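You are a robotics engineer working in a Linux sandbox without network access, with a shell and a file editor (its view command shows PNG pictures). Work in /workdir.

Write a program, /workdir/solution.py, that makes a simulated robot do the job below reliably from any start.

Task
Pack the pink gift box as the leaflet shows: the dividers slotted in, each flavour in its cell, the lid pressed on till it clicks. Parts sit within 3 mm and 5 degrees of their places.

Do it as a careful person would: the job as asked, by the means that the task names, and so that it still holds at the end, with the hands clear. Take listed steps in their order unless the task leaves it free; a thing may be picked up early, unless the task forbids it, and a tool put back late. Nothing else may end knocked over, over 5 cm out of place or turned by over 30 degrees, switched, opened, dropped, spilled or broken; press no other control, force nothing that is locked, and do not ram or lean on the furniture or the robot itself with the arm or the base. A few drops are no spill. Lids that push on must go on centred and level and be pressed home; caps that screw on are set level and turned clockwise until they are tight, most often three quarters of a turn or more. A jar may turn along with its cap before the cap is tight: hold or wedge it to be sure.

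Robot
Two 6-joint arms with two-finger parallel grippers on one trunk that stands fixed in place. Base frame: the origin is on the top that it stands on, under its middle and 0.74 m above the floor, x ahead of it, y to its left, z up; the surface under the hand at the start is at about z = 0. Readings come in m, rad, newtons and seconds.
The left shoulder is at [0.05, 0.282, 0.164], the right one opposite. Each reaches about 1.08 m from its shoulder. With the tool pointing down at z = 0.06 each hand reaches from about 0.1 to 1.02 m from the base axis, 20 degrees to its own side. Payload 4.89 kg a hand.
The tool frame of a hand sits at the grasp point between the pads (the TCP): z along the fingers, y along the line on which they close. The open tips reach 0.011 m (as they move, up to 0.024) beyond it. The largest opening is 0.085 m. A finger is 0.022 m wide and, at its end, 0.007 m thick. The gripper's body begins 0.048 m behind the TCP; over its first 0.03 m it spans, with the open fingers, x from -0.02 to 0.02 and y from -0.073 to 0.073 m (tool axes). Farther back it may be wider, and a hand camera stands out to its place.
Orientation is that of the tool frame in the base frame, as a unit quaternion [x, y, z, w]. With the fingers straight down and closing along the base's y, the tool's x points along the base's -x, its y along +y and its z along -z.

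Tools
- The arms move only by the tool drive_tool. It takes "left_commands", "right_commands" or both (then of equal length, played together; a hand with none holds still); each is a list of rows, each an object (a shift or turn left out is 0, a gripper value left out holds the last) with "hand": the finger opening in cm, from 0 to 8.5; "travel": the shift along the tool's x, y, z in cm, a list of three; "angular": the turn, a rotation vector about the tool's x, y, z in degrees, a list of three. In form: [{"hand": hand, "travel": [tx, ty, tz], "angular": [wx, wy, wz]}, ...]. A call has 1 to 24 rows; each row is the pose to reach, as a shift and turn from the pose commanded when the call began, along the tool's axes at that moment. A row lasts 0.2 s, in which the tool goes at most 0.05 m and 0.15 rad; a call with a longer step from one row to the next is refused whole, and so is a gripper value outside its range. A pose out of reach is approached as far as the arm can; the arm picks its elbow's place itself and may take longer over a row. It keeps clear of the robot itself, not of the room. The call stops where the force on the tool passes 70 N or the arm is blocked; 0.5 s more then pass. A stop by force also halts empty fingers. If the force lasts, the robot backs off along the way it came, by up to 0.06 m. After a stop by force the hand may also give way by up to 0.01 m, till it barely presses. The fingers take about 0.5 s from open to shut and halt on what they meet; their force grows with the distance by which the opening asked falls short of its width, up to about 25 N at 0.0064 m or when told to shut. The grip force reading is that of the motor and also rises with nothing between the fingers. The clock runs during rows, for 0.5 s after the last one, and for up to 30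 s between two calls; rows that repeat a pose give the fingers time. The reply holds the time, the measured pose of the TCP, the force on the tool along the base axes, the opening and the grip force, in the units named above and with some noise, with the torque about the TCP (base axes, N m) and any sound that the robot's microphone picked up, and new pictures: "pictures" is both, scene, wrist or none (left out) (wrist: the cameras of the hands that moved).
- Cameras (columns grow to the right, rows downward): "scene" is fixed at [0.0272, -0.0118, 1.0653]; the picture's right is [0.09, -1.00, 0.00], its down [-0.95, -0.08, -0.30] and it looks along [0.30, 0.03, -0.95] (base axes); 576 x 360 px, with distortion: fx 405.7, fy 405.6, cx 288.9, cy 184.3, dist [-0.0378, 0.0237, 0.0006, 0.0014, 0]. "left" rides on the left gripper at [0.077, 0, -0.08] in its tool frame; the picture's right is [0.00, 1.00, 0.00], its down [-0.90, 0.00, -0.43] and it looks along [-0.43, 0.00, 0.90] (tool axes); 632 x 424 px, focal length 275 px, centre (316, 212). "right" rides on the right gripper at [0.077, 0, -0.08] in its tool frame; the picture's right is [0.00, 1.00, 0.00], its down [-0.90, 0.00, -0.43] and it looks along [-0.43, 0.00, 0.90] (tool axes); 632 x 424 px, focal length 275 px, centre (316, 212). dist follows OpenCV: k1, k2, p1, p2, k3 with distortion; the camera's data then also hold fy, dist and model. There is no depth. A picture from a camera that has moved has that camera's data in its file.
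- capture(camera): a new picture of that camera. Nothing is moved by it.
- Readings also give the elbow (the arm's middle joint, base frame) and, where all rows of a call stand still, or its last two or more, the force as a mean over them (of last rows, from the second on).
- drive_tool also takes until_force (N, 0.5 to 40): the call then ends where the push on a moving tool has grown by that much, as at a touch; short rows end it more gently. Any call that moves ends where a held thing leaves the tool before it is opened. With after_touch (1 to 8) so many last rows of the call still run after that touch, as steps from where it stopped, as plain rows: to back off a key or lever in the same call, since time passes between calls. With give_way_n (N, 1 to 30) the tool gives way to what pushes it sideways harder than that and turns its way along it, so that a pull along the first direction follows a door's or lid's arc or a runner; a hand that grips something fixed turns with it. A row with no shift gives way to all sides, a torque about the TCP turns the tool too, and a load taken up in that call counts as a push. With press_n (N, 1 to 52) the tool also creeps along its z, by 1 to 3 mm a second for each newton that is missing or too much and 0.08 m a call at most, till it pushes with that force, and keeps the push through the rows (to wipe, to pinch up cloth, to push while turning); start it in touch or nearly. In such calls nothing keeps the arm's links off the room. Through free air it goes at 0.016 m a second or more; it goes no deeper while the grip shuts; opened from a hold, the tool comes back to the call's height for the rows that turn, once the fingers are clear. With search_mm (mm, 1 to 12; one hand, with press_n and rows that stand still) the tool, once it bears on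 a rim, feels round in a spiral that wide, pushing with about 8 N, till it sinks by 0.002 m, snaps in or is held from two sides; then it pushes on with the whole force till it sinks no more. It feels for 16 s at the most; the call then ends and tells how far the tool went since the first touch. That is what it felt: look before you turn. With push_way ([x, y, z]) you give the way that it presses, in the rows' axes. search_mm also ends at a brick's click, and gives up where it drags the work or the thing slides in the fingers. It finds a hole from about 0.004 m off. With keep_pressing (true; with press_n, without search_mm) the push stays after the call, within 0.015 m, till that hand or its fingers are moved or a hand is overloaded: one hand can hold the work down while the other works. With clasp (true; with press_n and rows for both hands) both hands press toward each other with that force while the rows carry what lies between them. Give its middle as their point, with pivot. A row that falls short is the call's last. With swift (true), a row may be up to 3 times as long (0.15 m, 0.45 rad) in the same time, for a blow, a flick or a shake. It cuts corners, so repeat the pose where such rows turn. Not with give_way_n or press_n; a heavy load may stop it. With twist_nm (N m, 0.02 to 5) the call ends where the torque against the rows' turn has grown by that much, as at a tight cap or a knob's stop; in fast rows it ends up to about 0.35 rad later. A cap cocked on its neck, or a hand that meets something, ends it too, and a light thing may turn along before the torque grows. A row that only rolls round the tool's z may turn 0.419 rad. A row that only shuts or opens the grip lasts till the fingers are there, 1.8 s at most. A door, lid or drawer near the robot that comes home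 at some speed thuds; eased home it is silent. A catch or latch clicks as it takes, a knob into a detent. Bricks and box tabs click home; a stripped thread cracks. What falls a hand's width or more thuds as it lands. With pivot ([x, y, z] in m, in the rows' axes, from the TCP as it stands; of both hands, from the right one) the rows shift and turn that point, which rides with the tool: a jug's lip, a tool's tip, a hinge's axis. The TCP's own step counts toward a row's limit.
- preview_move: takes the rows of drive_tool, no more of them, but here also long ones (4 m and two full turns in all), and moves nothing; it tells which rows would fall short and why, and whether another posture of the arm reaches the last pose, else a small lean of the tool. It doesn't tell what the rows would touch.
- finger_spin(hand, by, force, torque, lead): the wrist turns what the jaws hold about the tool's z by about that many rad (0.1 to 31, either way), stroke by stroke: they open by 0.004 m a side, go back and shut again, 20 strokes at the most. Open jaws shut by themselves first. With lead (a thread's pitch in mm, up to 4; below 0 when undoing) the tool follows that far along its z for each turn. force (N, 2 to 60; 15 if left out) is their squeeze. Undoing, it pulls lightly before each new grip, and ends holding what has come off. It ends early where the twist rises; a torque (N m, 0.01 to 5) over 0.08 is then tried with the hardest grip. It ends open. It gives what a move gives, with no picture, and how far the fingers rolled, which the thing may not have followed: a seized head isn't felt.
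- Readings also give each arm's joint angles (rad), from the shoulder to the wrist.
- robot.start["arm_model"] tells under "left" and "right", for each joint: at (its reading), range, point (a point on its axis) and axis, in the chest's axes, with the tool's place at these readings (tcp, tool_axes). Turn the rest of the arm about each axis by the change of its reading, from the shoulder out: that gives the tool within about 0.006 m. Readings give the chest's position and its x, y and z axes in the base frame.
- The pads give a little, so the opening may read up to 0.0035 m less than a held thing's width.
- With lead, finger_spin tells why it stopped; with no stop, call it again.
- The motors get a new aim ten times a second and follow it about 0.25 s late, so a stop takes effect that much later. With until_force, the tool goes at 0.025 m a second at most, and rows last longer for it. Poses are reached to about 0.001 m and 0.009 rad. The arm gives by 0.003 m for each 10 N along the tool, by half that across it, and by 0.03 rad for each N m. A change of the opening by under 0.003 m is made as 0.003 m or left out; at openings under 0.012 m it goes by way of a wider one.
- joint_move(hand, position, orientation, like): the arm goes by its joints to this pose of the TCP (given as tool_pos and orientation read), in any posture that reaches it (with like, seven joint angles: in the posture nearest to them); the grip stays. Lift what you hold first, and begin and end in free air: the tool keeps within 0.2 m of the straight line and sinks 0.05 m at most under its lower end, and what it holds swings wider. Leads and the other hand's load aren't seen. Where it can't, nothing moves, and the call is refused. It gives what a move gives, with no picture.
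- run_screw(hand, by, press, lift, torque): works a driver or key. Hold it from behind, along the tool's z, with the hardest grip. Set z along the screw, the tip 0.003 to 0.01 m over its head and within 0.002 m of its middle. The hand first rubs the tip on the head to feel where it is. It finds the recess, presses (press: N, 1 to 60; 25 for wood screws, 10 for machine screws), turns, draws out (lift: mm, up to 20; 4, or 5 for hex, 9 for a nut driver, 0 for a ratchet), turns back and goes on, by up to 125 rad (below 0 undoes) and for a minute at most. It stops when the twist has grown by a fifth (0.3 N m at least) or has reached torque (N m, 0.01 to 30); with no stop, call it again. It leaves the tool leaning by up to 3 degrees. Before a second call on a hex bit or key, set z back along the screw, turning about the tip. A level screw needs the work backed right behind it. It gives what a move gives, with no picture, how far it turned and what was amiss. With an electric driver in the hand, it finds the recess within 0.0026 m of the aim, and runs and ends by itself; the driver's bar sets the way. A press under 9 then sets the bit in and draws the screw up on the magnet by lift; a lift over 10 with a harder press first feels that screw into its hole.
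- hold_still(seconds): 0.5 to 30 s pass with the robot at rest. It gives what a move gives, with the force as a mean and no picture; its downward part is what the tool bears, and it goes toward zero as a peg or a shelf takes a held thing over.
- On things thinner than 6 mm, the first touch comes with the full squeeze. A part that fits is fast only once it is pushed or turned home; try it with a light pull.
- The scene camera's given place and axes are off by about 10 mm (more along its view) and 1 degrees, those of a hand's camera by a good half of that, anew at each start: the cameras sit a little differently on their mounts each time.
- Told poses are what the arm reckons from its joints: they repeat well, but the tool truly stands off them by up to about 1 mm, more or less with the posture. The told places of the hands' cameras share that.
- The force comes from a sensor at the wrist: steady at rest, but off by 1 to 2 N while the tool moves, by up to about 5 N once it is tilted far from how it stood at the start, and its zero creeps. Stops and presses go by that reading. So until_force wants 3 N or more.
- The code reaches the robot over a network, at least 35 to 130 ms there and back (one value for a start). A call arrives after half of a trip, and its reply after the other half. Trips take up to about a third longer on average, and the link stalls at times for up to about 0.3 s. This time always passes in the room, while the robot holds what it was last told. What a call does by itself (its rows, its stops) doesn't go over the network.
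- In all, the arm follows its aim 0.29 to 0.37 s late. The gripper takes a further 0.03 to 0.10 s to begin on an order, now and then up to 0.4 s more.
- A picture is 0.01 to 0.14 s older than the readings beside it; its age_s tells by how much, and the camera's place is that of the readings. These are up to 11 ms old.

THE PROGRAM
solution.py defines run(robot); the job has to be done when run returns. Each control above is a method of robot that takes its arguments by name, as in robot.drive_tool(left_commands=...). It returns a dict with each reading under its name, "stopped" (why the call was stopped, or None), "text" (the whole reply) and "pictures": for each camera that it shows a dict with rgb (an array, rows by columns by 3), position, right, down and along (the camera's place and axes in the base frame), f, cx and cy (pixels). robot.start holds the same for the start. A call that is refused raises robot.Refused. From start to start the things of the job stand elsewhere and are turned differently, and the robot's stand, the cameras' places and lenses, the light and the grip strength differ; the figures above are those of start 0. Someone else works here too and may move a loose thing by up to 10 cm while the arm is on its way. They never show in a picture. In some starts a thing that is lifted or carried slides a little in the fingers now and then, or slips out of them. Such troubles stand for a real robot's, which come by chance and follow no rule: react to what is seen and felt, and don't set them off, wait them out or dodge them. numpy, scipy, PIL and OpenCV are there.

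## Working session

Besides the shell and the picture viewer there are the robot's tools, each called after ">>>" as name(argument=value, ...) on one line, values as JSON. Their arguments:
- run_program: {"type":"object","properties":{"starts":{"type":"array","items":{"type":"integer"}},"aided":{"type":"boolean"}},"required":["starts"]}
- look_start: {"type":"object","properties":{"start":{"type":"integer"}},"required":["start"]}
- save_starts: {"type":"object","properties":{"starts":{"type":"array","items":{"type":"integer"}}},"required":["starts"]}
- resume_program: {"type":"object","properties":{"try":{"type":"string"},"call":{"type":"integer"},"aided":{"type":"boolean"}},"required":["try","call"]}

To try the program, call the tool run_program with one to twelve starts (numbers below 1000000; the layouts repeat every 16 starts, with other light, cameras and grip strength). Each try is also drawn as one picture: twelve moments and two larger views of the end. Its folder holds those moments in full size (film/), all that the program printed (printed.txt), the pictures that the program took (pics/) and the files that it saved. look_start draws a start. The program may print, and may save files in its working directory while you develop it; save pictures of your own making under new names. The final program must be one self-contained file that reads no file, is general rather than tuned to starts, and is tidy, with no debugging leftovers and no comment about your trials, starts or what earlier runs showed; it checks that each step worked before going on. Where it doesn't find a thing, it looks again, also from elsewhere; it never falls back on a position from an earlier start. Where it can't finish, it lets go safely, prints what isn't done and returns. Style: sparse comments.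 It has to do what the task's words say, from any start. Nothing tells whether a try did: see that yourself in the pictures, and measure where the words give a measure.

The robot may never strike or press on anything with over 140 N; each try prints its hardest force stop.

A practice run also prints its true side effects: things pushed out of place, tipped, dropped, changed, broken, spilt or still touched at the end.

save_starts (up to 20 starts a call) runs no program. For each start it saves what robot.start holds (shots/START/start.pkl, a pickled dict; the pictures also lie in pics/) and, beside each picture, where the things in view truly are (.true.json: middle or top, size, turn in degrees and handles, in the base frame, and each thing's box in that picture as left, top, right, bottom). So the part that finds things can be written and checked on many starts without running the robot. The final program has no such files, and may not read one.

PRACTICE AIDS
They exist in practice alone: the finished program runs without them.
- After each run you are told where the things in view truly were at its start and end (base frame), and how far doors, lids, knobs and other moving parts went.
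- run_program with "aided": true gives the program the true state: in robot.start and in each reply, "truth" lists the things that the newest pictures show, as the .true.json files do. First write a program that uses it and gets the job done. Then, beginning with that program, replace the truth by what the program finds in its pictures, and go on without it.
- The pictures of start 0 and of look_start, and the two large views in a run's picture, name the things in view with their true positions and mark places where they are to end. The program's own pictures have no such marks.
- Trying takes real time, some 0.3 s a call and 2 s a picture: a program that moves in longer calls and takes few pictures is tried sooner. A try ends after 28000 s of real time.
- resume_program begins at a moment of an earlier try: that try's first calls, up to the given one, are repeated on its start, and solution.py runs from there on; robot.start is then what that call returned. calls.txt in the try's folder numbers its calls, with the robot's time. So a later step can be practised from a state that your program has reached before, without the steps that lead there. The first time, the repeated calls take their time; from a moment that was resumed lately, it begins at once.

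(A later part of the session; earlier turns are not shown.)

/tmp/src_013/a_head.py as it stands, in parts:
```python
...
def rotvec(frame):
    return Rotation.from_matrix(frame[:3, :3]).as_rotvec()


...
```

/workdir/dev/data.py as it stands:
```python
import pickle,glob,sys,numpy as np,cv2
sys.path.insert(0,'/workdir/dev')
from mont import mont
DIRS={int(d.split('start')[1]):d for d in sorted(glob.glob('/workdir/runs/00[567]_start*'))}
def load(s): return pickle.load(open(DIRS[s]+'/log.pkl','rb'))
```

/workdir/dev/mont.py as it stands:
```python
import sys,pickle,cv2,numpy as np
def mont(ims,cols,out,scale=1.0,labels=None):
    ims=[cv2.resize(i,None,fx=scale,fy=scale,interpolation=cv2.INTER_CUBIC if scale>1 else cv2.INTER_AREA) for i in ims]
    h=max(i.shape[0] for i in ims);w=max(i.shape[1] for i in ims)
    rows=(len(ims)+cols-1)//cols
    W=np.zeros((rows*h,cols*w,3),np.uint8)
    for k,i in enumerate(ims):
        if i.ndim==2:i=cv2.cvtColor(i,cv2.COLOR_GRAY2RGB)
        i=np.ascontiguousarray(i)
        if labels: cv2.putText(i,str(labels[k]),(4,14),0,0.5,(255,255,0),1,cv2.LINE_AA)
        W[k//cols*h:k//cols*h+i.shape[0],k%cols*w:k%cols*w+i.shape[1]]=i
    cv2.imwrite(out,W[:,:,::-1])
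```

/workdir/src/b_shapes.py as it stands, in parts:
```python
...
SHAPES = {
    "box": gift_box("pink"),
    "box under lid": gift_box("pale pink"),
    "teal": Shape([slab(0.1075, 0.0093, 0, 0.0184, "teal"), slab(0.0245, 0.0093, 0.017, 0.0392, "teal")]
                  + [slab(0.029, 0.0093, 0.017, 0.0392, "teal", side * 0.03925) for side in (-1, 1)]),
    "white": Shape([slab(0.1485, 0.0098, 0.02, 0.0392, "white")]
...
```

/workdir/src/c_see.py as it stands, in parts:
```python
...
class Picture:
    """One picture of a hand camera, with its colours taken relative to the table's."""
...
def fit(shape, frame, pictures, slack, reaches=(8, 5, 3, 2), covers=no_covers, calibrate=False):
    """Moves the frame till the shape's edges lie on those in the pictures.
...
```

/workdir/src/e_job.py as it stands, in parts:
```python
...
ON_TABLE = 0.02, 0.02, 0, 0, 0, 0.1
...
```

>>> run_program(starts=[33,34,36,38,44,47,39,41])

```text
start 33: the program ran to its end; ended at 1361 s after 931 calls; force stops 0; side effects: none; picture: runs/022_start33/film.png
truly, at the start (base frame, m): pink gift box middle [0.358, 0.017, 0.023], turned 128.0 degrees; short teal divider middle [0.149, -0.32, 0.005], turned -1.0 degrees; long white divider middle [0.161, 0.113, 0.02], turned -131.0 degrees; long white divider middle [0.252, -0.196, 0.028], turned -84.0 degrees; pandan filled cracker middle [0.348, 0.293, 0.039], turned -97.0 degrees; vanilla filled cracker middle [0.405, 0.285, 0.039], turned -97.0 degrees; chocolate filled cracker middle [0.29, 0.3, 0.039], turned -97.0 degrees; pandan filled cracker middle [0.336, 0.197, 0.039], turned -97.0 degrees; vanilla filled cracker middle [0.393, 0.19, 0.039], turned -97.0 degrees; chocolate filled cracker middle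 [0.278, 0.205, 0.039], turned -97.0 degrees; clear gift box lid middle [0.402, -0.205, 0.032], turned -99.0 degrees; gift box leaflet middle [0.617, 0.014, 0.133], turned -89.0 degrees; cracker rack middle [0.342, 0.245, 0.012], turned -97.0 degrees
truly, at the end (base frame, m): pink gift box middle [0.359, 0.017, 0.023], turned 128.0 degrees; short teal divider middle [0.359, 0.017, 0.024], turned 38.0 degrees; long white divider middle [0.374, 0.028, 0.024], turned 128.0 degrees; long white divider middle [0.344, 0.005, 0.024], turned -52.0 degrees; pandan filled cracker middle [0.383, -0.015, 0.035], turned -52.0 degrees; vanilla filled cracker middle [0.366, 0.068, 0.035], turned -53.0 degrees; chocolate filled cracker middle [0.412, 0.007, 0.035], turned 99.0 degrees; pandan filled cracker middle [0.307, 0.022, 0.035], turned -52.0 degrees; vanilla filled cracker middle [0.354, -0.037, 0.035], turned -52.0 degrees; chocolate filled cracker middle [0.336, 0.046, 0.035], turned -52.0 degrees; clear gift box lid middle [0.359, 0.017, 0.066], turned -52.0 degrees; snack box tuck flap middle [0.379, -0.69, 0.248], turned to 0.0 degrees (shut 90.0, open 0.0); snack box lid middle [0.379, -0.69, 0.143], turned to 0.0 degrees (shut 90.0, open 0.0); snack box left lid wing middle [0.379, -0.565, 0.146], turned to 0.0 degrees (shut 90.0, open 0.0); snack box right lid wing middle [0.379, -0.815, 0.146], turned to 0.0 degrees (shut 90.0, open 0.0); snack box left wall top middle [0.305, -0.586, 0.071], turned to 90.0 degrees (shut 90.0, open 0.0)
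truly, parts that move: snack box lid turns from 90 (shut) to 0 (open) degrees: 0 at the start, 0 to 0 on the way, 0 at the end; snack box left lid wing turns from 90 (shut) to 0 (open) degrees: 0 at the start, 0 to 0 on the way, 0 at the end; snack box left wall top turns from 90 (shut) to 0 (open) degrees: 90 at the start, 90 to 90 on the way, 90 at the end; snack box back wall turns from 90 (shut) to 0 (open) degrees: 90 at the start, 90 to 90 on the way, 90 at the end; snack box left outer wall turns from 90 (shut) to 0 (open) degrees: 89.6 at the start, 89.6 to 89.6 on the way, 89.6 at the end; snack box tuck flap turns from 90 (shut) to 0 (open) degrees: 0 at the start, 0 to 0 on the way, 0 at the end; snack box right lid wing turns from 90 (shut) to 0 (open) degrees: 0 at the start, 0 to 0 on the way, 0 at the end
white: something is in the way
vanilla: it slipped out of the fingers
chocolate: it slipped out of the fingers
chocolate: it slipped out of the fingers
chocolate: it slipped out of the fingers
chocolate: it does not go in
chocolate: it slipped out of the fingers

start 34: the program ran to its end; ended at 625 s after 445 calls; force stops 0; side effects: none; picture: runs/022_start34/film.png
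truly, at the start (base frame, m): pink gift box middle [0.265, -0.103, 0.023], turned 69.0 degrees; short teal divider middle [0.106, -0.19, 0.02], turned 165.0 degrees; long white divider middle [0.419, -0.198, 0.02], turned -64.0 degrees; long white divider middle [0.297, -0.33, 0.028], turned -95.0 degrees; pandan filled cracker middle [0.392, 0.161, 0.039], turned -98.0 degrees; vanilla filled cracker middle [0.45, 0.153, 0.039], turned -98.0 degrees; chocolate filled cracker middle [0.335, 0.168, 0.039], turned -98.0 degrees; pandan filled cracker middle [0.38, 0.065, 0.039], turned -98.0 degrees; vanilla filled cracker middle [0.437, 0.058, 0.039], turned -98.0 degrees; chocolate filled cracker middle [0.322, 0.073, 0.039], turned -98.0 degrees; clear gift box lid middle [0.495, -0.411, 0.032], turned 16.0 degrees; cracker rack middle [0.386, 0.113, 0.012], turned -98.0 degrees; gift box leaflet middle [0.619, -0.098, 0.133], turned -89.0 degrees; drink middle [0.395, -0.565, 0.02], turned -90.0 degrees
truly, at the end (base frame, m): pink gift box middle [0.265, -0.102, 0.023], turned 69.0 degrees; short teal divider middle [0.265, -0.102, 0.024], turned 159.0 degrees; long white divider middle [0.282, -0.108, 0.024], turned -111.0 degrees; long white divider middle [0.248, -0.095, 0.024], turned -111.0 degrees; pandan filled cracker middle [0.243, -0.053, 0.035], turned -110.0 degrees; vanilla filled cracker middle [0.216, -0.126, 0.035], turned -111.0 degrees; chocolate filled cracker middle [0.278, -0.068, 0.035], turned -111.0 degrees; pandan filled cracker middle [0.251, -0.139, 0.035], turned -111.0 degrees; vanilla filled cracker middle [0.312, -0.08, 0.035], turned -111.0 degrees; chocolate filled cracker middle [0.285, -0.152, 0.035], turned -111.0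 degrees; clear gift box lid middle [0.265, -0.102, 0.066], turned 69.0 degrees; snack box tuck flap middle [0.379, -0.84, 0.248], turned to 0.0 degrees (shut 90.0, open 0.0); snack box left lid wing middle [0.379, -0.715, 0.146], turned to 0.0 degrees (shut 90.0, open 0.0); snack box lid middle [0.379, -0.84, 0.143], turned to 0.0 degrees (shut 90.0, open 0.0); snack box left wall top middle [0.305, -0.736, 0.071], turned to 90.0 degrees (shut 90.0, open 0.0); snack box right lid wing middle [0.379, -0.964, 0.146], turned to 0.0 degrees (shut 90.0, open 0.0)
truly, parts that move: snack box left lid wing turns from 90 (shut) to 0 (open) degrees: 0 at the start, 0 to 0 on the way, 0 at the end; snack box lid turns from 90 (shut) to 0 (open) degrees: 0 at the start, 0 to 0 on the way, 0 at the end; snack box left outer wall turns from 90 (shut) to 0 (open) degrees: 89.6 at the start, 89.6 to 89.6 on the way, 89.6 at the end; snack box tuck flap turns from 90 (shut) to 0 (open) degrees: 0 at the start, 0 to 0 on the way, 0 at the end; snack box left wall top turns from 90 (shut) to 0 (open) degrees: 90 at the start, 90 to 90 on the way, 90 at the end; snack box right lid wing turns from 90 (shut) to 0 (open) degrees: 0 at the start, 0 to 0 on the way, 0 at the end

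start 36: the program ran to its end; ended at 748 s after 478 calls; force stops 0; side effects: none; picture: runs/022_start36/film.png
truly, at the start (base frame, m): pink gift box middle [0.179, -0.05, 0.023], turned 180.0 degrees; short teal divider middle [0.449, 0.003, 0.02], turned -42.0 degrees; long white divider middle [0.324, -0.063, 0.02], turned 59.0 degrees; pandan filled cracker middle [0.278, 0.228, 0.039], turned -56.0 degrees; vanilla filled cracker middle [0.326, 0.261, 0.039], turned -56.0 degrees; chocolate filled cracker middle [0.23, 0.196, 0.039], turned -56.0 degrees; pandan filled cracker middle [0.332, 0.149, 0.039], turned -56.0 degrees; vanilla filled cracker middle [0.38, 0.182, 0.039], turned -56.0 degrees; chocolate filled cracker middle [0.284, 0.116, 0.039], turned -56.0 degrees; clear gift box lid middle [0.419, -0.321, 0.032], turned 88.0 degrees; gift box leaflet middle [0.608, -0.091, 0.133], turned -90.0 degrees; cracker rack middle [0.305, 0.189, 0.012], turned -56.0 degrees; divider rack middle [0.275, -0.295, 0.01], turned -90.0 degrees; drink middle [0.395, -0.515, 0.02], turned -90.0 degrees
truly, at the end (base frame, m): pink gift box middle [0.178, -0.049, 0.023], turned -180.0 degrees; vanilla filled cracker middle [0.138, -0.012, 0.035], turned -180.0 degrees; pandan filled cracker middle [0.139, -0.086, 0.035], turned -180.0 degrees; chocolate filled cracker middle [0.139, -0.049, 0.035], turned -179.0 degrees; clear gift box lid middle [0.178, -0.049, 0.066], turned -180.0 degrees; snack box tuck flap middle [0.379, -0.79, 0.248], turned to 0.0 degrees (shut 90.0, open 0.0); snack box left lid wing middle [0.379, -0.665, 0.146], turned to 0.0 degrees (shut 90.0, open 0.0); snack box lid middle [0.379, -0.79, 0.143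], turned to 0.0 degrees (shut 90.0, open 0.0); snack box right lid wing middle [0.379, -0.915, 0.146], turned to 0.0 degrees (shut 90.0, open 0.0); snack box left wall top middle [0.305, -0.686, 0.071], turned to 90.0 degrees (shut 90.0, open 0.0); snack box left outer wall middle [0.305, -0.684, 0.036], turned to 89.6 degrees (shut 90.0, open 0.0); snack box back wall middle [0.379, -0.79, 0.036], turned to 90.0 degrees (shut 90.0, open 0.0); pasty middle [0.347, -0.594, 0.011], turned -82.0 degrees; drink middle [0.395, -0.515, 0.02], turned -90.0 degrees; snack box right wall top middle [0.305, -0.894, 0.071], turned to 90.0 degrees (shut 90.0, open 0.0); cupcake middle [0.26, -0.61, 0.019], turned -90.0 degrees
truly, parts that move: snack box left lid wing turns from 90 (shut) to 0 (open) degrees: 0 at the start, 0 to 0 on the way, 0 at the end; snack box tuck flap turns from 90 (shut) to 0 (open) degrees: 0 at the start, 0 to 0 on the way, 0 at the end; snack box lid turns from 90 (shut) to 0 (open) degrees: 0 at the start, 0 to 0 on the way, 0 at the end; snack box right lid wing turns from 90 (shut) to 0 (open) degrees: 0 at the start, 0 to 0 on the way, 0 at the end; snack box left wall top turns from 90 (shut) to 0 (open) degrees: 90 at the start, 90 to 90 on the way, 90 at the end; snack box left outer wall turns from 90 (shut) to 0 (open) degrees: 89.6 at the start, 89.6 to 89.6 on the way, 89.6 at the end; snack box back wall turns from 90 (shut) to 0 (open) degrees: 90 at the start, 90 to 90 on the way, 90 at the end; snack box right wall top turns from 90 (shut) to 0 (open) degrees: 90 at the start, 90 to 90 on the way, 90 at the end
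lid: the fingers did not get it

start 38: the program ran to its end; ended at 2109 s after 1429 calls; force stops 0; side effects: none; picture: runs/022_start38/film.png
truly, at the start (base frame, m): pink gift box middle [0.339, -0.036, 0.023], turned -7.0 degrees; short teal divider middle [0.121, -0.053, 0.02], turned -112.0 degrees; long white divider middle [0.378, -0.165, 0.02], turned 164.0 degrees; long white divider middle [0.13, -0.187, 0.02], turned 39.0 degrees; pandan filled cracker middle [0.26, 0.22, 0.039], turned -73.0 degrees; vanilla filled cracker middle [0.316, 0.237, 0.039], turned -73.0 degrees; chocolate filled cracker middle [0.205, 0.203, 0.039], turned -73.0 degrees; pandan filled cracker middle [0.288, 0.128, 0.039], turned -73.0 degrees; vanilla filled cracker middle [0.344, 0.145, 0.039], turned -73.0 degrees; chocolate filled cracker middle [0.233, 0.112, 0.039], turned -73.0 degrees; clear gift box lid middle [0.499, -0.345, 0.032], turned 100.0 degrees; gift box leaflet middle [0.584, -0.021, 0.133], turned -94.0 degrees; cracker rack middle [0.274, 0.174, 0.012], turned -73.0 degrees; drink middle [0.395, -0.515, 0.02], turned -90.0 degrees
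truly, at the end (base frame, m): pink gift box middle [0.339, -0.038, 0.023], turned -8.0 degrees; short teal divider middle [0.339, -0.038, 0.024], turned -98.0 degrees; long white divider middle [0.341, -0.02, 0.024], turned 172.0 degrees; long white divider middle [0.336, -0.056, 0.024], turned -7.0 degrees; pandan filled cracker middle [0.294, -0.07, 0.035], turned 173.0 degrees; vanilla filled cracker middle [0.369, -0.079, 0.035], turned 173.0 degrees; chocolate filled cracker middle [0.2, -0.023, 0.031], turned -90.0 degrees; pandan filled cracker middle [0.374, -0.043, 0.035], turned 173.0 degrees; vanilla filled cracker middle [0.305, 0.004, 0.035], turned 172.0 degrees; chocolate filled cracker middle [0.383, -0.009, 0.035], turned 174.0 degrees; clear gift box lid middle [0.499, -0.345, 0.032], turned 100.0 degrees; snack box tuck flap middle [0.379, -0.79, 0.248], turned to 0.0 degrees (shut 90.0, open 0.0); snack box left lid wing middle [0.379, -0.665, 0.146], turned to 0.0 degrees (shut 90.0, open 0.0); snack box lid middle [0.379, -0.79, 0.143], turned to 0.0 degrees (shut 90.0, open 0.0); snack box right lid wing middle [0.379, -0.915, 0.146], turned to 0.0 degrees (shut 90.0, open 0.0); snack box left wall top middle [0.305, -0.686, 0.071], turned to 90.0 degrees (shut 90.0, open 0.0)
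truly, parts that move: snack box tuck flap turns from 90 (shut) to 0 (open) degrees: 0 at the start, 0 to 0 on the way, 0 at the end; snack box left lid wing turns from 90 (shut) to 0 (open) degrees: 0 at the start, 0 to 0 on the way, 0 at the end; snack box lid turns from 90 (shut) to 0 (open) degrees: 0 at the start, 0 to 0 on the way, 0 at the end; snack box right lid wing turns from 90 (shut) to 0 (open) degrees: 0 at the start, 0 to 0 on the way, 0 at the end; snack box left outer wall turns from 90 (shut) to 0 (open) degrees: 89.6 at the start, 89.6 to 89.6 on the way, 89.6 at the end; snack box back wall turns from 90 (shut) to 0 (open) degrees: 90 at the start, 90 to 90 on the way, 90 at the end; snack box left wall top turns from 90 (shut) to 0 (open) degrees: 90 at the start, 90 to 90 on the way, 90 at the end
vanilla: it does not go in
chocolate: it does not sit in its place
chocolate: the fingers did not get it
chocolate: it does not sit in its place
chocolate: the fingers did not get it
chocolate: the fingers did not get it
chocolate: it does not go in
chocolate: it does not go in
chocolate: it does not go in
chocolate: it does not go in
chocolate: it does not go in
chocolate: it does not go in
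chocolate: it does not go in
Stopped, as the chocolate part could not be packed. Not packed: chocolate, chocolate, lid.

start 44: the program ran to its end; ended at 611 s after 433 calls; force stops 0; side effects: none; picture: runs/022_start44/film.png
truly, at the start (base frame, m): pink gift box middle [0.316, 0.074, 0.023], turned 90.0 degrees; short teal divider middle [0.11, 0.039, 0.02], turned 175.0 degrees; long white divider middle [0.076, -0.167, 0.02], turned -37.0 degrees; long white divider middle [0.218, 0.08, 0.02], turned -81.0 degrees; pandan filled cracker middle [0.216, 0.338, 0.039], turned -75.0 degrees; vanilla filled cracker middle [0.272, 0.353, 0.039], turned -75.0 degrees; chocolate filled cracker middle [0.16, 0.323, 0.039], turned -75.0 degrees; pandan filled cracker middle [0.241, 0.245, 0.039], turned -75.0 degrees; vanilla filled cracker middle [0.297, 0.26, 0.039], turned -75.0 degrees; chocolate filled cracker middle [0.185, 0.23, 0.039], turned -75.0 degrees; clear gift box lid middle [0.491, -0.295, 0.032], turned 162.0 degrees; gift box leaflet middle [0.539, 0.061, 0.133], turned -90.0 degrees
truly, at the end (base frame, m): pink gift box middle [0.317, 0.077, 0.023], turned 90.0 degrees; short teal divider middle [0.317, 0.077, 0.024], turned 180.0 degrees; long white divider middle [0.299, 0.077, 0.024], turned -90.0 degrees; long white divider middle [0.336, 0.077, 0.024], turned -90.0 degrees; pandan filled cracker middle [0.281, 0.115, 0.035], turned -90.0 degrees; vanilla filled cracker middle [0.353, 0.114, 0.035], turned -91.0 degrees; chocolate filled cracker middle [0.317, 0.114, 0.035], turned -91.0 degrees; pandan filled cracker middle [0.317, 0.039, 0.035], turned -91.0 degrees; vanilla filled cracker middle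 [0.28, 0.038, 0.035], turned -90.0 degrees; chocolate filled cracker middle [0.355, 0.037, 0.035], turned -90.0 degrees; clear gift box lid middle [0.317, 0.077, 0.066], turned 90.0 degrees; snack box tuck flap middle [0.329, -0.69, 0.248], turned to 0.0 degrees (shut 90.0, open 0.0); snack box lid middle [0.329, -0.69, 0.143], turned to 0.0 degrees (shut 90.0, open 0.0); snack box left lid wing middle [0.329, -0.565, 0.146], turned to 0.0 degrees (shut 90.0, open 0.0); snack box right lid wing middle [0.329, -0.815, 0.146], turned to 0.0 degrees (shut 90.0, open 0.0); snack box back wall middle [0.329, -0.69, 0.036], turned to 90.0 degrees (shut 90.0, open 0.0)
truly, parts that move: snack box tuck flap turns from 90 (shut) to 0 (open) degrees: 0 at the start, 0 to 0 on the way, 0 at the end; snack box lid turns from 90 (shut) to 0 (open) degrees: 0 at the start, 0 to 0 on the way, 0 at the end; snack box left lid wing turns from 90 (shut) to 0 (open) degrees: 0 at the start, 0 to 0 on the way, 0 at the end; snack box right lid wing turns from 90 (shut) to 0 (open) degrees: 0 at the start, 0 to 0 on the way, 0 at the end; snack box back wall turns from 90 (shut) to 0 (open) degrees: 90 at the start, 90 to 90 on the way, 90 at the end

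start 47: the program ran to its end; ended at 654 s after 435 calls; force stops 0; side effects: none; picture: runs/022_start47/film.png
truly, at the start (base frame, m): pink gift box middle [0.281, 0.006, 0.023], turned 83.0 degrees; short teal divider middle [0.141, -0.057, 0.02], turned 4.0 degrees; long white divider middle [0.075, -0.236, 0.02], turned -61.0 degrees; long white divider middle [0.279, -0.211, 0.028], turned -88.0 degrees; pandan filled cracker middle [0.303, 0.278, 0.039], turned -55.0 degrees; vanilla filled cracker middle [0.351, 0.311, 0.039], turned -55.0 degrees; chocolate filled cracker middle [0.255, 0.245, 0.039], turned -55.0 degrees; pandan filled cracker middle [0.358, 0.199, 0.039], turned -55.0 degrees; vanilla filled cracker middle [0.405, 0.232, 0.039], turned -55.0 degrees; chocolate filled cracker middle [0.31, 0.166, 0.039], turned -55.0 degrees; clear gift box lid middle [0.393, -0.189, 0.032], turned -93.0 degrees; gift box leaflet middle [0.574, 0.03, 0.133], turned -90.0 degrees; divider rack middle [0.239, -0.212, 0.01], turned -88.0 degrees; drink middle [0.345, -0.415, 0.02], turned -90.0 degrees
truly, at the end (base frame, m): pink gift box middle [0.281, 0.005, 0.023], turned 83.0 degrees; short teal divider middle [0.281, 0.005, 0.024], turned -7.0 degrees; long white divider middle [0.263, 0.008, 0.024], turned -97.0 degrees; long white divider middle [0.299, 0.004, 0.024], turned -97.0 degrees; pandan filled cracker middle [0.277, -0.034, 0.035], turned -97.0 degrees; vanilla filled cracker middle [0.322, 0.037, 0.035], turned -97.0 degrees; chocolate filled cracker middle [0.286, 0.041, 0.035], turned -97.0 degrees; pandan filled cracker middle [0.249, 0.047, 0.035], turned -97.0 degrees; vanilla filled cracker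 middle [0.24, -0.03, 0.035], turned -97.0 degrees; chocolate filled cracker middle [0.313, -0.039, 0.035], turned -97.0 degrees; clear gift box lid middle [0.281, 0.005, 0.066], turned -97.0 degrees; snack box tuck flap middle [0.329, -0.69, 0.248], turned to 0.0 degrees (shut 90.0, open 0.0); snack box lid middle [0.329, -0.69, 0.143], turned to 0.0 degrees (shut 90.0, open 0.0); snack box left lid wing middle [0.329, -0.565, 0.146], turned to 0.0 degrees (shut 90.0, open 0.0); snack box right lid wing middle [0.329, -0.815, 0.146], turned to 0.0 degrees (shut 90.0, open 0.0); snack box back wall middle [0.329, -0.69, 0.036], turned to 90.0 degrees (shut 90.0, open 0.0)
truly, parts that move: snack box left lid wing turns from 90 (shut) to 0 (open) degrees: 0 at the start, 0 to 0 on the way, 0 at the end; snack box tuck flap turns from 90 (shut) to 0 (open) degrees: 0 at the start, 0 to 0 on the way, 0 at the end; snack box lid turns from 90 (shut) to 0 (open) degrees: 0 at the start, 0 to 0 on the way, 0 at the end; snack box right lid wing turns from 90 (shut) to 0 (open) degrees: 0 at the start, 0 to 0 on the way, 0 at the end; snack box back wall turns from 90 (shut) to 0 (open) degrees: 90 at the start, 90 to 90 on the way, 90 at the end

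start 39: the program ran to its end; ended at 1058 s after 699 calls; force stops 0; side effects: none; picture: runs/022_start39/film.png
truly, at the start (base frame, m): pink gift box middle [0.202, -0.082, 0.023], turned -62.0 degrees; short teal divider middle [0.091, -0.252, 0.02], turned -146.0 degrees; long white divider middle [0.389, -0.147, 0.02], turned -165.0 degrees; long white divider middle [0.334, -0.299, 0.028], turned -92.0 degrees; pandan filled cracker middle [0.286, 0.233, 0.039], turned -64.0 degrees; vanilla filled cracker middle [0.338, 0.259, 0.039], turned -64.0 degrees; chocolate filled cracker middle [0.234, 0.208, 0.039], turned -64.0 degrees; pandan filled cracker middle [0.329, 0.147, 0.039], turned -64.0 degrees; vanilla filled cracker middle [0.381, 0.173, 0.039], turned -64.0 degrees; chocolate filled cracker middle [0.277, 0.122, 0.039], turned -64.0 degrees; clear gift box lid middle [0.435, -0.295, 0.032], turned -90.0 degrees; gift box leaflet middle [0.61, -0.058, 0.133], turned -90.0 degrees; divider rack middle [0.294, -0.297, 0.01], turned -92.0 degrees; drink middle [0.395, -0.515, 0.02], turned -90.0 degrees; cracker rack middle [0.307, 0.19, 0.012], turned -64.0 degrees
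truly, at the end (base frame, m): pink gift box middle [0.203, -0.082, 0.023], turned -61.0 degrees; short teal divider middle [0.203, -0.082, 0.024], turned -151.0 degrees; long white divider middle [0.187, -0.091, 0.024], turned 119.0 degrees; long white divider middle [0.219, -0.073, 0.024], turned 119.0 degrees; pandan filled cracker middle [0.152, -0.067, 0.035], turned 119.0 degrees; vanilla filled cracker middle [0.217, -0.03, 0.035], turned 119.0 degrees; chocolate filled cracker middle [0.255, -0.096, 0.035], turned 119.0 degrees; pandan filled cracker middle [0.222, -0.115, 0.035], turned 119.0 degrees; vanilla filled cracker middle [0.19, -0.132, 0.035], turned 119.0 degrees; chocolate filled cracker middle [0.184, -0.048, 0.035], turned 119.0 degrees; clear gift box lid middle [0.203, -0.082, 0.066], turned 119.0 degrees; snack box tuck flap middle [0.379, -0.79, 0.248], turned to 0.0 degrees (shut 90.0, open 0.0); snack box left lid wing middle [0.379, -0.665, 0.146], turned to 0.0 degrees (shut 90.0, open 0.0); snack box lid middle [0.379, -0.79, 0.143], turned to 0.0 degrees (shut 90.0, open 0.0); snack box right lid wing middle [0.379, -0.915, 0.146], turned to 0.0 degrees (shut 90.0, open 0.0); snack box left wall top middle [0.305, -0.686, 0.071], turned to 90.0 degrees (shut 90.0, open 0.0)
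truly, parts that move: snack box tuck flap turns from 90 (shut) to 0 (open) degrees: 0 at the start, 0 to 0 on the way, 0 at the end; snack box left lid wing turns from 90 (shut) to 0 (open) degrees: 0 at the start, 0 to 0 on the way, 0 at the end; snack box lid turns from 90 (shut) to 0 (open) degrees: 0 at the start, 0 to 0 on the way, 0 at the end; snack box right lid wing turns from 90 (shut) to 0 (open) degrees: 0 at the start, 0 to 0 on the way, 0 at the end; snack box left outer wall turns from 90 (shut) to 0 (open) degrees: 89.6 at the start, 89.6 to 89.6 on the way, 89.6 at the end; snack box left wall top turns from 90 (shut) to 0 (open) degrees: 90 at the start, 90 to 90 on the way, 90 at the end
white: it does not sit in its place
white: it does not sit in its place
vanilla: it slipped out of the fingers
lid: the fingers did not get it

start 41: the program ran to its end; ended at 680 s after 457 calls; force stops 0; side effects: none; picture: runs/022_start41/film.png
truly, at the start (base frame, m): pink gift box middle [0.244, -0.001, 0.023], turned 54.0 degrees; short teal divider middle [0.129, -0.25, 0.02], turned 144.0 degrees; long white divider middle [0.302, -0.145, 0.02], turned 167.0 degrees; long white divider middle [0.437, -0.127, 0.02], turned -59.0 degrees; pandan filled cracker middle [0.242, 0.271, 0.039], turned -86.0 degrees; vanilla filled cracker middle [0.3, 0.275, 0.039], turned -86.0 degrees; chocolate filled cracker middle [0.184, 0.267, 0.039], turned -86.0 degrees; pandan filled cracker middle [0.249, 0.175, 0.039], turned -86.0 degrees; vanilla filled cracker middle [0.307, 0.179, 0.039], turned -86.0 degrees; chocolate filled cracker middle [0.191, 0.171, 0.039], turned -86.0 degrees; clear gift box lid middle [0.519,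 -0.323, 0.032], turned -2.0 degrees; gift box leaflet middle [0.601, 0.011, 0.133], turned -89.0 degrees; divider rack middle [0.275, -0.245, 0.01], turned -90.0 degrees; drink middle [0.395, -0.465, 0.02], turned -90.0 degrees; cracker rack middle [0.245, 0.223, 0.012], turned -86.0 degrees
truly, at the end (base frame, m): pink gift box middle [0.245, 0.001, 0.023], turned 54.0 degrees; short teal divider middle [0.245, 0.001, 0.024], turned 144.0 degrees; long white divider middle [0.23, 0.012, 0.024], turned -126.0 degrees; long white divider middle [0.26, -0.01, 0.024], turned -126.0 degrees; pandan filled cracker middle [0.236, 0.053, 0.035], turned -126.0 degrees; vanilla filled cracker middle [0.296, 0.011, 0.035], turned -126.0 degrees; pandan filled cracker middle [0.222, -0.029, 0.035], turned -126.0 degrees; vanilla filled cracker middle [0.192, -0.008, 0.035], turned -126.0 degrees; chocolate filled cracker middle [0.251, -0.052, 0.035], turned -125.0 degrees; clear gift box lid middle [0.245, 0.001, 0.066], turned 54.0 degrees; snack box tuck flap middle [0.379, -0.74, 0.248], turned to 0.0 degrees (shut 90.0, open 0.0); snack box left lid wing middle [0.379, -0.615, 0.146], turned to 0.0 degrees (shut 90.0, open 0.0); snack box lid middle [0.379, -0.74, 0.143], turned to 0.0 degrees (shut 90.0, open 0.0); snack box right lid wing middle [0.379, -0.865, 0.146], turned to 0.0 degrees (shut 90.0, open 0.0); snack box left wall top middle [0.305, -0.636, 0.071], turned to 90.0 degrees (shut 90.0, open 0.0); snack box back wall middle [0.379, -0.74, 0.036], turned to 90.0 degrees (shut 90.0, open 0.0)
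truly, parts that move: snack box tuck flap turns from 90 (shut) to 0 (open) degrees: 0 at the start, 0 to 0 on the way, 0 at the end; snack box left lid wing turns from 90 (shut) to 0 (open) degrees: 0 at the start, 0 to 0 on the way, 0 at the end; snack box lid turns from 90 (shut) to 0 (open) degrees: 0 at the start, 0 to 0 on the way, 0 at the end; snack box right lid wing turns from 90 (shut) to 0 (open) degrees: 0 at the start, 0 to 0 on the way, 0 at the end; snack box left wall top turns from 90 (shut) to 0 (open) degrees: 90 at the start, 90 to 90 on the way, 90 at the end; snack box back wall turns from 90 (shut) to 0 (open) degrees: 90 at the start, 90 to 90 on the way, 90 at the end
```

View /workdir/runs/022_start38/film.png

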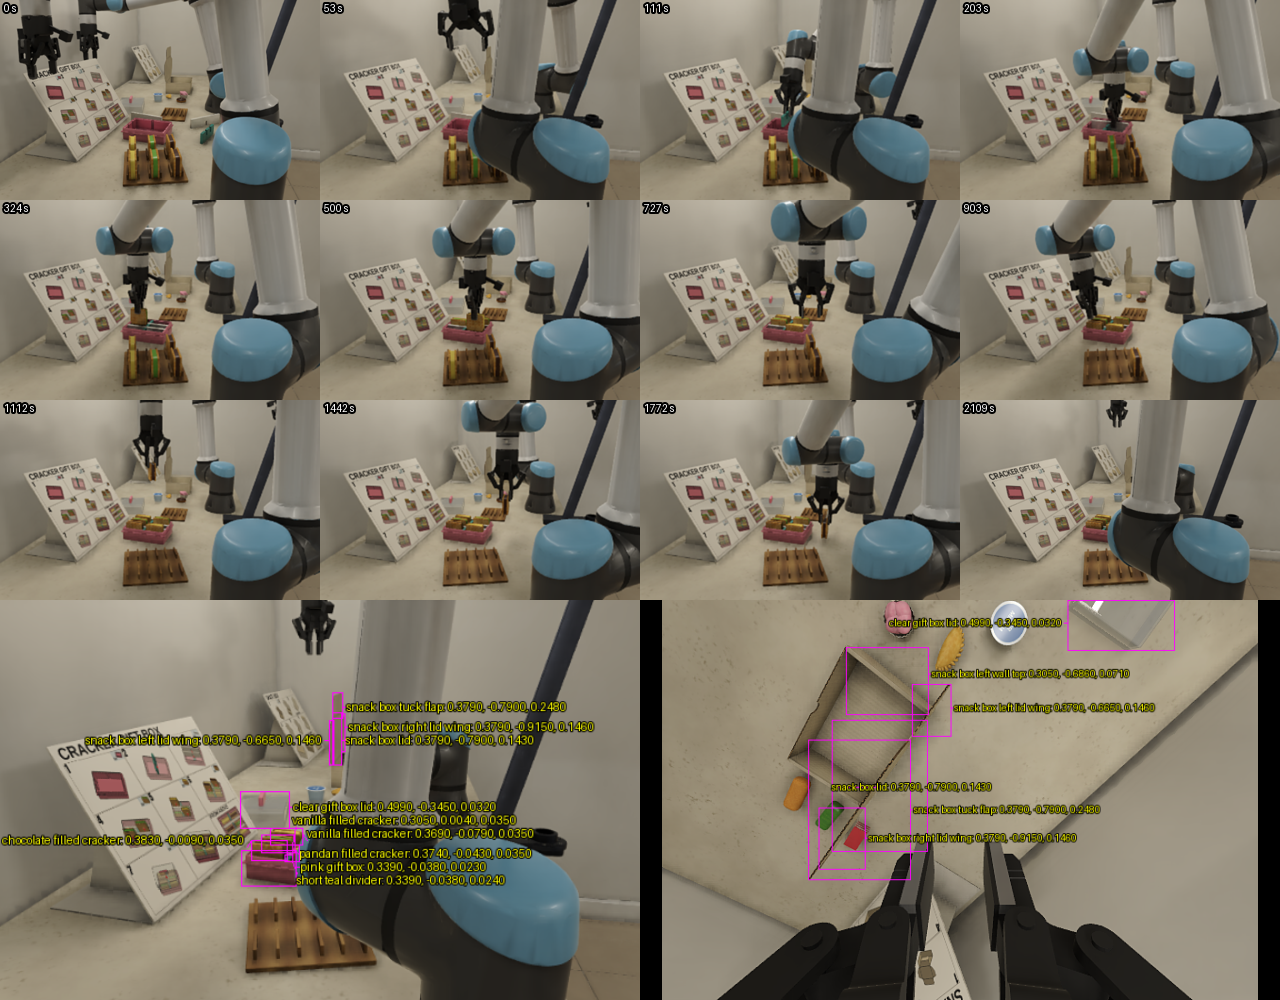

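```bash
cd /workdir && cp solution.py final_v1.py && ls runs/022_start38 runs/022_start38/pics | head -30; ls runs/022_start38/pics | wc -l; head -5 runs/022_start38/calls.txt | cut -c1-300; cat dev/v.py dev/k19.py dev/res.py
```

```text
runs/022_start38:
calls.txt
film
film.png
pics
printed.txt
solution.py

runs/022_start38/pics:
000_left.json
000_left.png
000_right.json
000_right.png
000_scene.json
000_scene.png
008_left.json
008_left.png
012_left.json
012_left.png
015_left.json
015_left.png
019_left.json
019_left.png
022_left.json
022_left.png
026_left.json
026_left.png
029_left.json
029_left.png
033_left.json
464
1 1.6 s drive_tool
2 3.0 s drive_tool
3 3.1 s preview_move
4 6.3 s drive_tool
5 6.4 s preview_move
import sys,types,time; sys.path.insert(0,'/workdir/dev')
from data import *
import os
for f in ['a_head','b_shapes','c_see','c_find','d_arm','e_job']:
    if os.path.exists(f'/workdir/src/{f}.py'): exec(compile(open(f'/workdir/src/{f}.py').read(),f,'exec'))
np.set_printoptions(precision=2,suppress=True,linewidth=160)
def tframe(t): return upright([*t['centre'][:2],t['foot_top_z'][0]],np.radians(t['yaw']))
def pics(s,cal=None,log=None):
    L,T=log or load(s); arms={}
    for k in('left','right'):
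        Ms=[inverse(l['tool'])@told_camera(l['pic']) for l in L if l['side']==k]
        M=pose(np.mean([m[:3,3] for m in Ms],0),Rotation.from_matrix([m[:3,:3] for m in Ms]).mean().as_matrix())
        arms[k]=types.SimpleNamespace(mount=M,lens=np.eye(4),calibrated=False,side=k)
    if cal:
        for k in arms: arms[k].lens=cal[s,k][0]; arms[k].calibrated=True
    P=[]
    for l in L:
        p=Picture(arms[l['side']],l['pic'],l['opening']); p.name=l['name']; p.raw=l['pic']['rgb']; P.append(p)
    return arms,P,T
def draw(p,items,k=2,mask=True):
    im=cv2.resize(p.raw,None,fx=k,fy=k,interpolation=cv2.INTER_CUBIC)
    m=p.open_view()
    if mask:
        for c in cv2.findContours(cv2.resize(m,None,fx=k,fy=k).astype(np.uint8),cv2.RETR_LIST,cv2.CHAIN_APPROX_NONE)[0]: cv2.polylines(im,[c],True,(0,160,255),1)
    for sh,F in items:
        for px in p.edges(sh,F,m)[1]: cv2.circle(im,tuple((((px+0.5)*k-0.5)*16).round().astype(int)),16,(0,0,255),-1,cv2.LINE_AA,4)
    return im
def kind(t):
    n=t['name']
    for k,w in (('box','pink gift'),('teal','teal'),('white','white div'),('lid','clear gift'),*((f,f) for f in FLAVOURS)):
        if w in n: return k
def run_pics(d):
    L=pickle.load(open(f'/workdir/runs/{d}/log.pkl','rb')); P=[]
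    for l in L:
        a=types.SimpleNamespace(mount=l['mount'],lens=l['final'][l['side']],calibrated=True,side=l['side'])
        p=Picture(a,l['pic'],l['opening']); p.raw=l['pic']['rgb']; p.log=l; p.name=l['name']; P.append(p)
    return P
def show_fit(p,k=3,crop=None):
    """draws the last fit's found edge points for a one-picture fit"""
    im=cv2.resize(p.raw,None,fx=k,fy=k,interpolation=cv2.INTER_CUBIC)
    found,r,clear=fit.last[:3]; pts,px,nm,_=found[0]
    P=lambda q:tuple((((q+0.5)*k-0.5)*16).round().astype(int))
    for q,n,e,c in zip(px,nm,r,clear):
        cv2.circle(im,P(q+e*n),20,(0,0,255),-1,cv2.LINE_AA,4)
        if c>0.15: cv2.circle(im,P(q),16,(0,255,0) if c>0.4 else (255,255,0),-1,cv2.LINE_AA,4)
    return im[crop[2]*k:crop[3]*k,crop[0]*k:crop[1]*k] if crop else im
from v import *
import sys
P=run_pics(sys.argv[1]); ims=[]
for i in map(int,sys.argv[2:]):
    p=P[i]; T=[t for t in p.log['truth'] if kind(t) not in (None,"box")]
    tgt=(p.tool@shift(z=0 if p.log['held'] and p.name=='hand_over' and 0 else 0.06))[:3,3]
    t=min(T,key=lambda t:norm(t['centre']-tgt)); print(i,p.name,p.log['side'],t['centre'],t['tilt'],t['yaw'],t['foot_top_z'],p.tool[:3,3]*1000,p.tool[:3,2])
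    u,v_=p.project(np.array(t['centre'])).astype(int); r=int(os.environ.get("R",105))
    im=cv2.copyMakeBorder(p.raw,r,r,r,r,cv2.BORDER_CONSTANT)[max(v_,0):max(v_,0)+2*r,max(u,0):max(u,0)+2*r]
    im=cv2.resize(im,(420,420),interpolation=cv2.INTER_CUBIC); cv2.putText(im,str(i),(2,16),0,0.6,(0,0,255),2); ims.append(im)
while len(ims)%3: ims.append(ims[0]*0)
cv2.imwrite('/tmp/a.png',np.vstack([np.hstack(ims[i:i+3]) for i in range(0,len(ims),3)])[...,::-1])
"""res.py RUN...: one compact line per event of interest"""
import sys,re,glob
for d in sorted(sum((glob.glob('/workdir/runs/'+a+'*') for a in sys.argv[1:]),[])):
    try: L=open(d+'/out.txt').read().split('\n')
    except Exception: print(d,'no out'); continue
    out=[];taps=prev=0
    def flush():
        global taps,prev
        if taps>1: out.append(f'taps{taps-1}')
        if prev: out.append(f'P{prev}')
        taps=prev=0
    for l in L:
        l=re.sub(r'(\[\d+/\d+\] *)+',lambda m:m.group(0).split()[-1]+' ',l); at=(re.findall(r'\[(\d+/\d+)\]',l) or [''])[0]; l=re.sub(r'\[\d+/\d+\] *','',l).strip()
        if at: last=at
        if l.startswith('=='): flush(); out.append('|'+l[3:7])
        elif l.startswith('in '): taps+=1
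        elif l.startswith('PREVIEW'): prev+=1
        elif l.startswith('plan'): w=l.split(); out.append(w[2][0].upper()+('f' if w[3]=='2.65' else '')+('e' if float(w[4])>=0.1 else ''))
        elif l.startswith(('seated',)):
            q=float(l.split()[2]); flush()
            if q<0.6: out.append(f'seat{q}')
        elif l.startswith('held'):
            if float(l.split()[1])<0.65: out.append('held'+l.split()[1])
        elif l.startswith('box'):
            if float(l.split()[1])<0.8: out.append('box'+l.split()[1])
        elif l.startswith('close'):
            if float(l.split()[1])<0.65: out.append('close'+l.split()[1])
        elif l.startswith('lid ') :
            if 'snap' in l and 'snap' not in out[-1]: out.append('snap@'+re.findall(r'\[(.*?)\]',l)[1].split()[-1])
        elif l.startswith(('noted','gripped','leaflet','calibrated','handover')) or not l or 'heard' in l and 'snap' in l: pass
        elif l.startswith(('File','~','self.','job.','return','try')): pass
        else: out.append(f'<{last} '+re.sub(r' +',' ',l)[:70]+'>')
    flush(); print(d.split('/')[-1],' '.join(out))
```

```bash
cd /workdir && cat runs/022_start38/pics/008_left.json; echo; ls runs/022_start38/pics/*.png | sed 's/.*\///; s/.png//; s/_left/L/; s/_right/R/' | sort -n | tr '\n' ' '; cat dev/data.py
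```

```text
{"position": [0.4002, 0.2998, 0.4395], "right": [0.0003, 1.0, -0.0023], "down": [0.9895, -0.0, 0.1443], "along": [0.1443, -0.0022, -0.9895], "f": 274.8, "cx": 316.0, "cy": 212.0, "age_s": 0.099}
000L 000R 000_scene 008L 012L 015L 019L 022L 026L 029L 033L 041R 044R 048R 051R 057R 061R 064R 068R 074R 077R 088R 091R 111R 114R 125L 128L 138L 141L 159L 162L 169L 172L 182L 184L 206L 209L 216L 219L 229L 235L 237L 255L 258L 263L 266L 276L 278L 297L 300L 305L 308L 318L 320L 343L 347L 350L 354L 356L 379L 382L 385L 390L 392L 415L 418L 421L 435L 438L 448L 450L 469L 472L 477L 480L 489L 495L 498L 513L 516L 522L 525L 534L 540L 542L 555L 558L 563L 566L 571L 574L 585L 588L 597L 603L 605L 628L 631L 636L 639L 646L 649L 657L 660L 664L 667L 670L 676L 679L 684L 687L 690L 695L 698L 707L 713L 716L 734L 737L 740L 744L 746L 766L 769L 772L 776L 778L 798L 801L 804L 817L 820L 829L 831L 850L 853L 856L 860L 862L 880L 884L 887L 891L 893L 911L 914L 917L 931L 934L 943L 945L 963L 966L 969L 973L 975L 994L 997L 1000L 1004L 1006L 1025L 1028L 1031L 1045L 1048L 1057L 1059L 1077L 1080L 1083L 1088L 1090L 1108L 1111L 1114L 1118L 1120L 1138L 1141L 1144L 1158L 1161L 1170L 1172L 1190L 1193L 1196L 1200L 1202L 1222L 1225L 1228L 1232L 1234L 1253L 1256L 1259L 1273L 1276L 1285L 1287L 1305L 1308L 1311L 1315L 1317L 1336L 1339L 1342L 1346L 1348L 1366L 1369L 1372L 1385L 1388L 1397L 1400L 1418L 1421L 1424L 1428L 1430L 1448L 1451L 1454L 1458L 1460L 1480L 1483L 1486L import pickle,glob,sys,numpy as np,cv2
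sys.path.insert(0,'/workdir/dev')
from mont import mont
DIRS={int(d.split('start')[1]):d for d in sorted(glob.glob('/workdir/runs/00[567]_start*'))}
def load(s): return pickle.load(open(DIRS[s]+'/log.pkl','rb'))
```

```bash
cd /workdir/dev && cat > off.py <<'EOF'
from v import *
import json,io,contextlib
def off_pics(run,openings=None):
    ref=pickle.load(open('/workdir/runs/016_start7/log.pkl','rb')); mounts={l['side']:l['mount'] for l in ref}; del ref
    arms={k:types.SimpleNamespace(mount=mounts[k],lens=np.eye(4),calibrated=False,side=k) for k in mounts}
    class Lazy(dict):
        def __missing__(s,n):
            f=glob.glob(f'/workdir/runs/{run}/pics/{n:03d}_*t.png')[0]; shot=json.load(open(f[:-3]+'json')); shot['rgb']=cv2.imread(f)[...,::-1].copy()
            p=Picture(arms[f[:-4].split('_')[-1]],shot,0.085); p.raw=shot['rgb']; s[n]=p; return p
    P=Lazy(); N=sorted({int(os.path.basename(f).split('_')[0]) for f in glob.glob(f'/workdir/runs/{run}/pics/*t.png')})[1:]
    return arms,P,N
def off_cal(arms,P,N,box):
    for side in arms:
        Q=[P[n] for n in N[:17] if P[n].arm.side==side][:8]
        b=fit(SHAPES['box'],box,Q,ON_TABLE,(20,12,8,4),calibrate=True)[0]; arms[side].calibrated=True
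        b,q=fit(SHAPES['box'],b,Q,ON_TABLE,(4,3,2),calibrate=True); print(side,q,b[:2,3]*1000,arms[side].lens[:3,3]*1000,np.degrees(rotvec(arms[side].lens)))
def sheet(P,ns,crop=(156,476,60,380),size=320,cols=4):
    ims=[]
    for n in ns:
        im=cv2.resize(P[n].raw[crop[2]:crop[3],crop[0]:crop[1]],(size,size),interpolation=cv2.INTER_CUBIC); cv2.putText(im,str(n),(2,16),0,0.6,(0,0,255),2); ims.append(im)
    while len(ims)%cols: ims.append(ims[0]*0)
    cv2.imwrite('/tmp/a.png',np.vstack([np.hstack(ims[i:i+cols]) for i in range(0,len(ims),cols)])[...,::-1])
EOF
python - <<'EOF'
from off import *
arms,P,N=off_pics('022_start38')
sheet(P,[n for n in N if 555<=n<=700][:20],crop=(156,476,80,400),size=256,cols=5)
EOF
```

```text
(no output)
```

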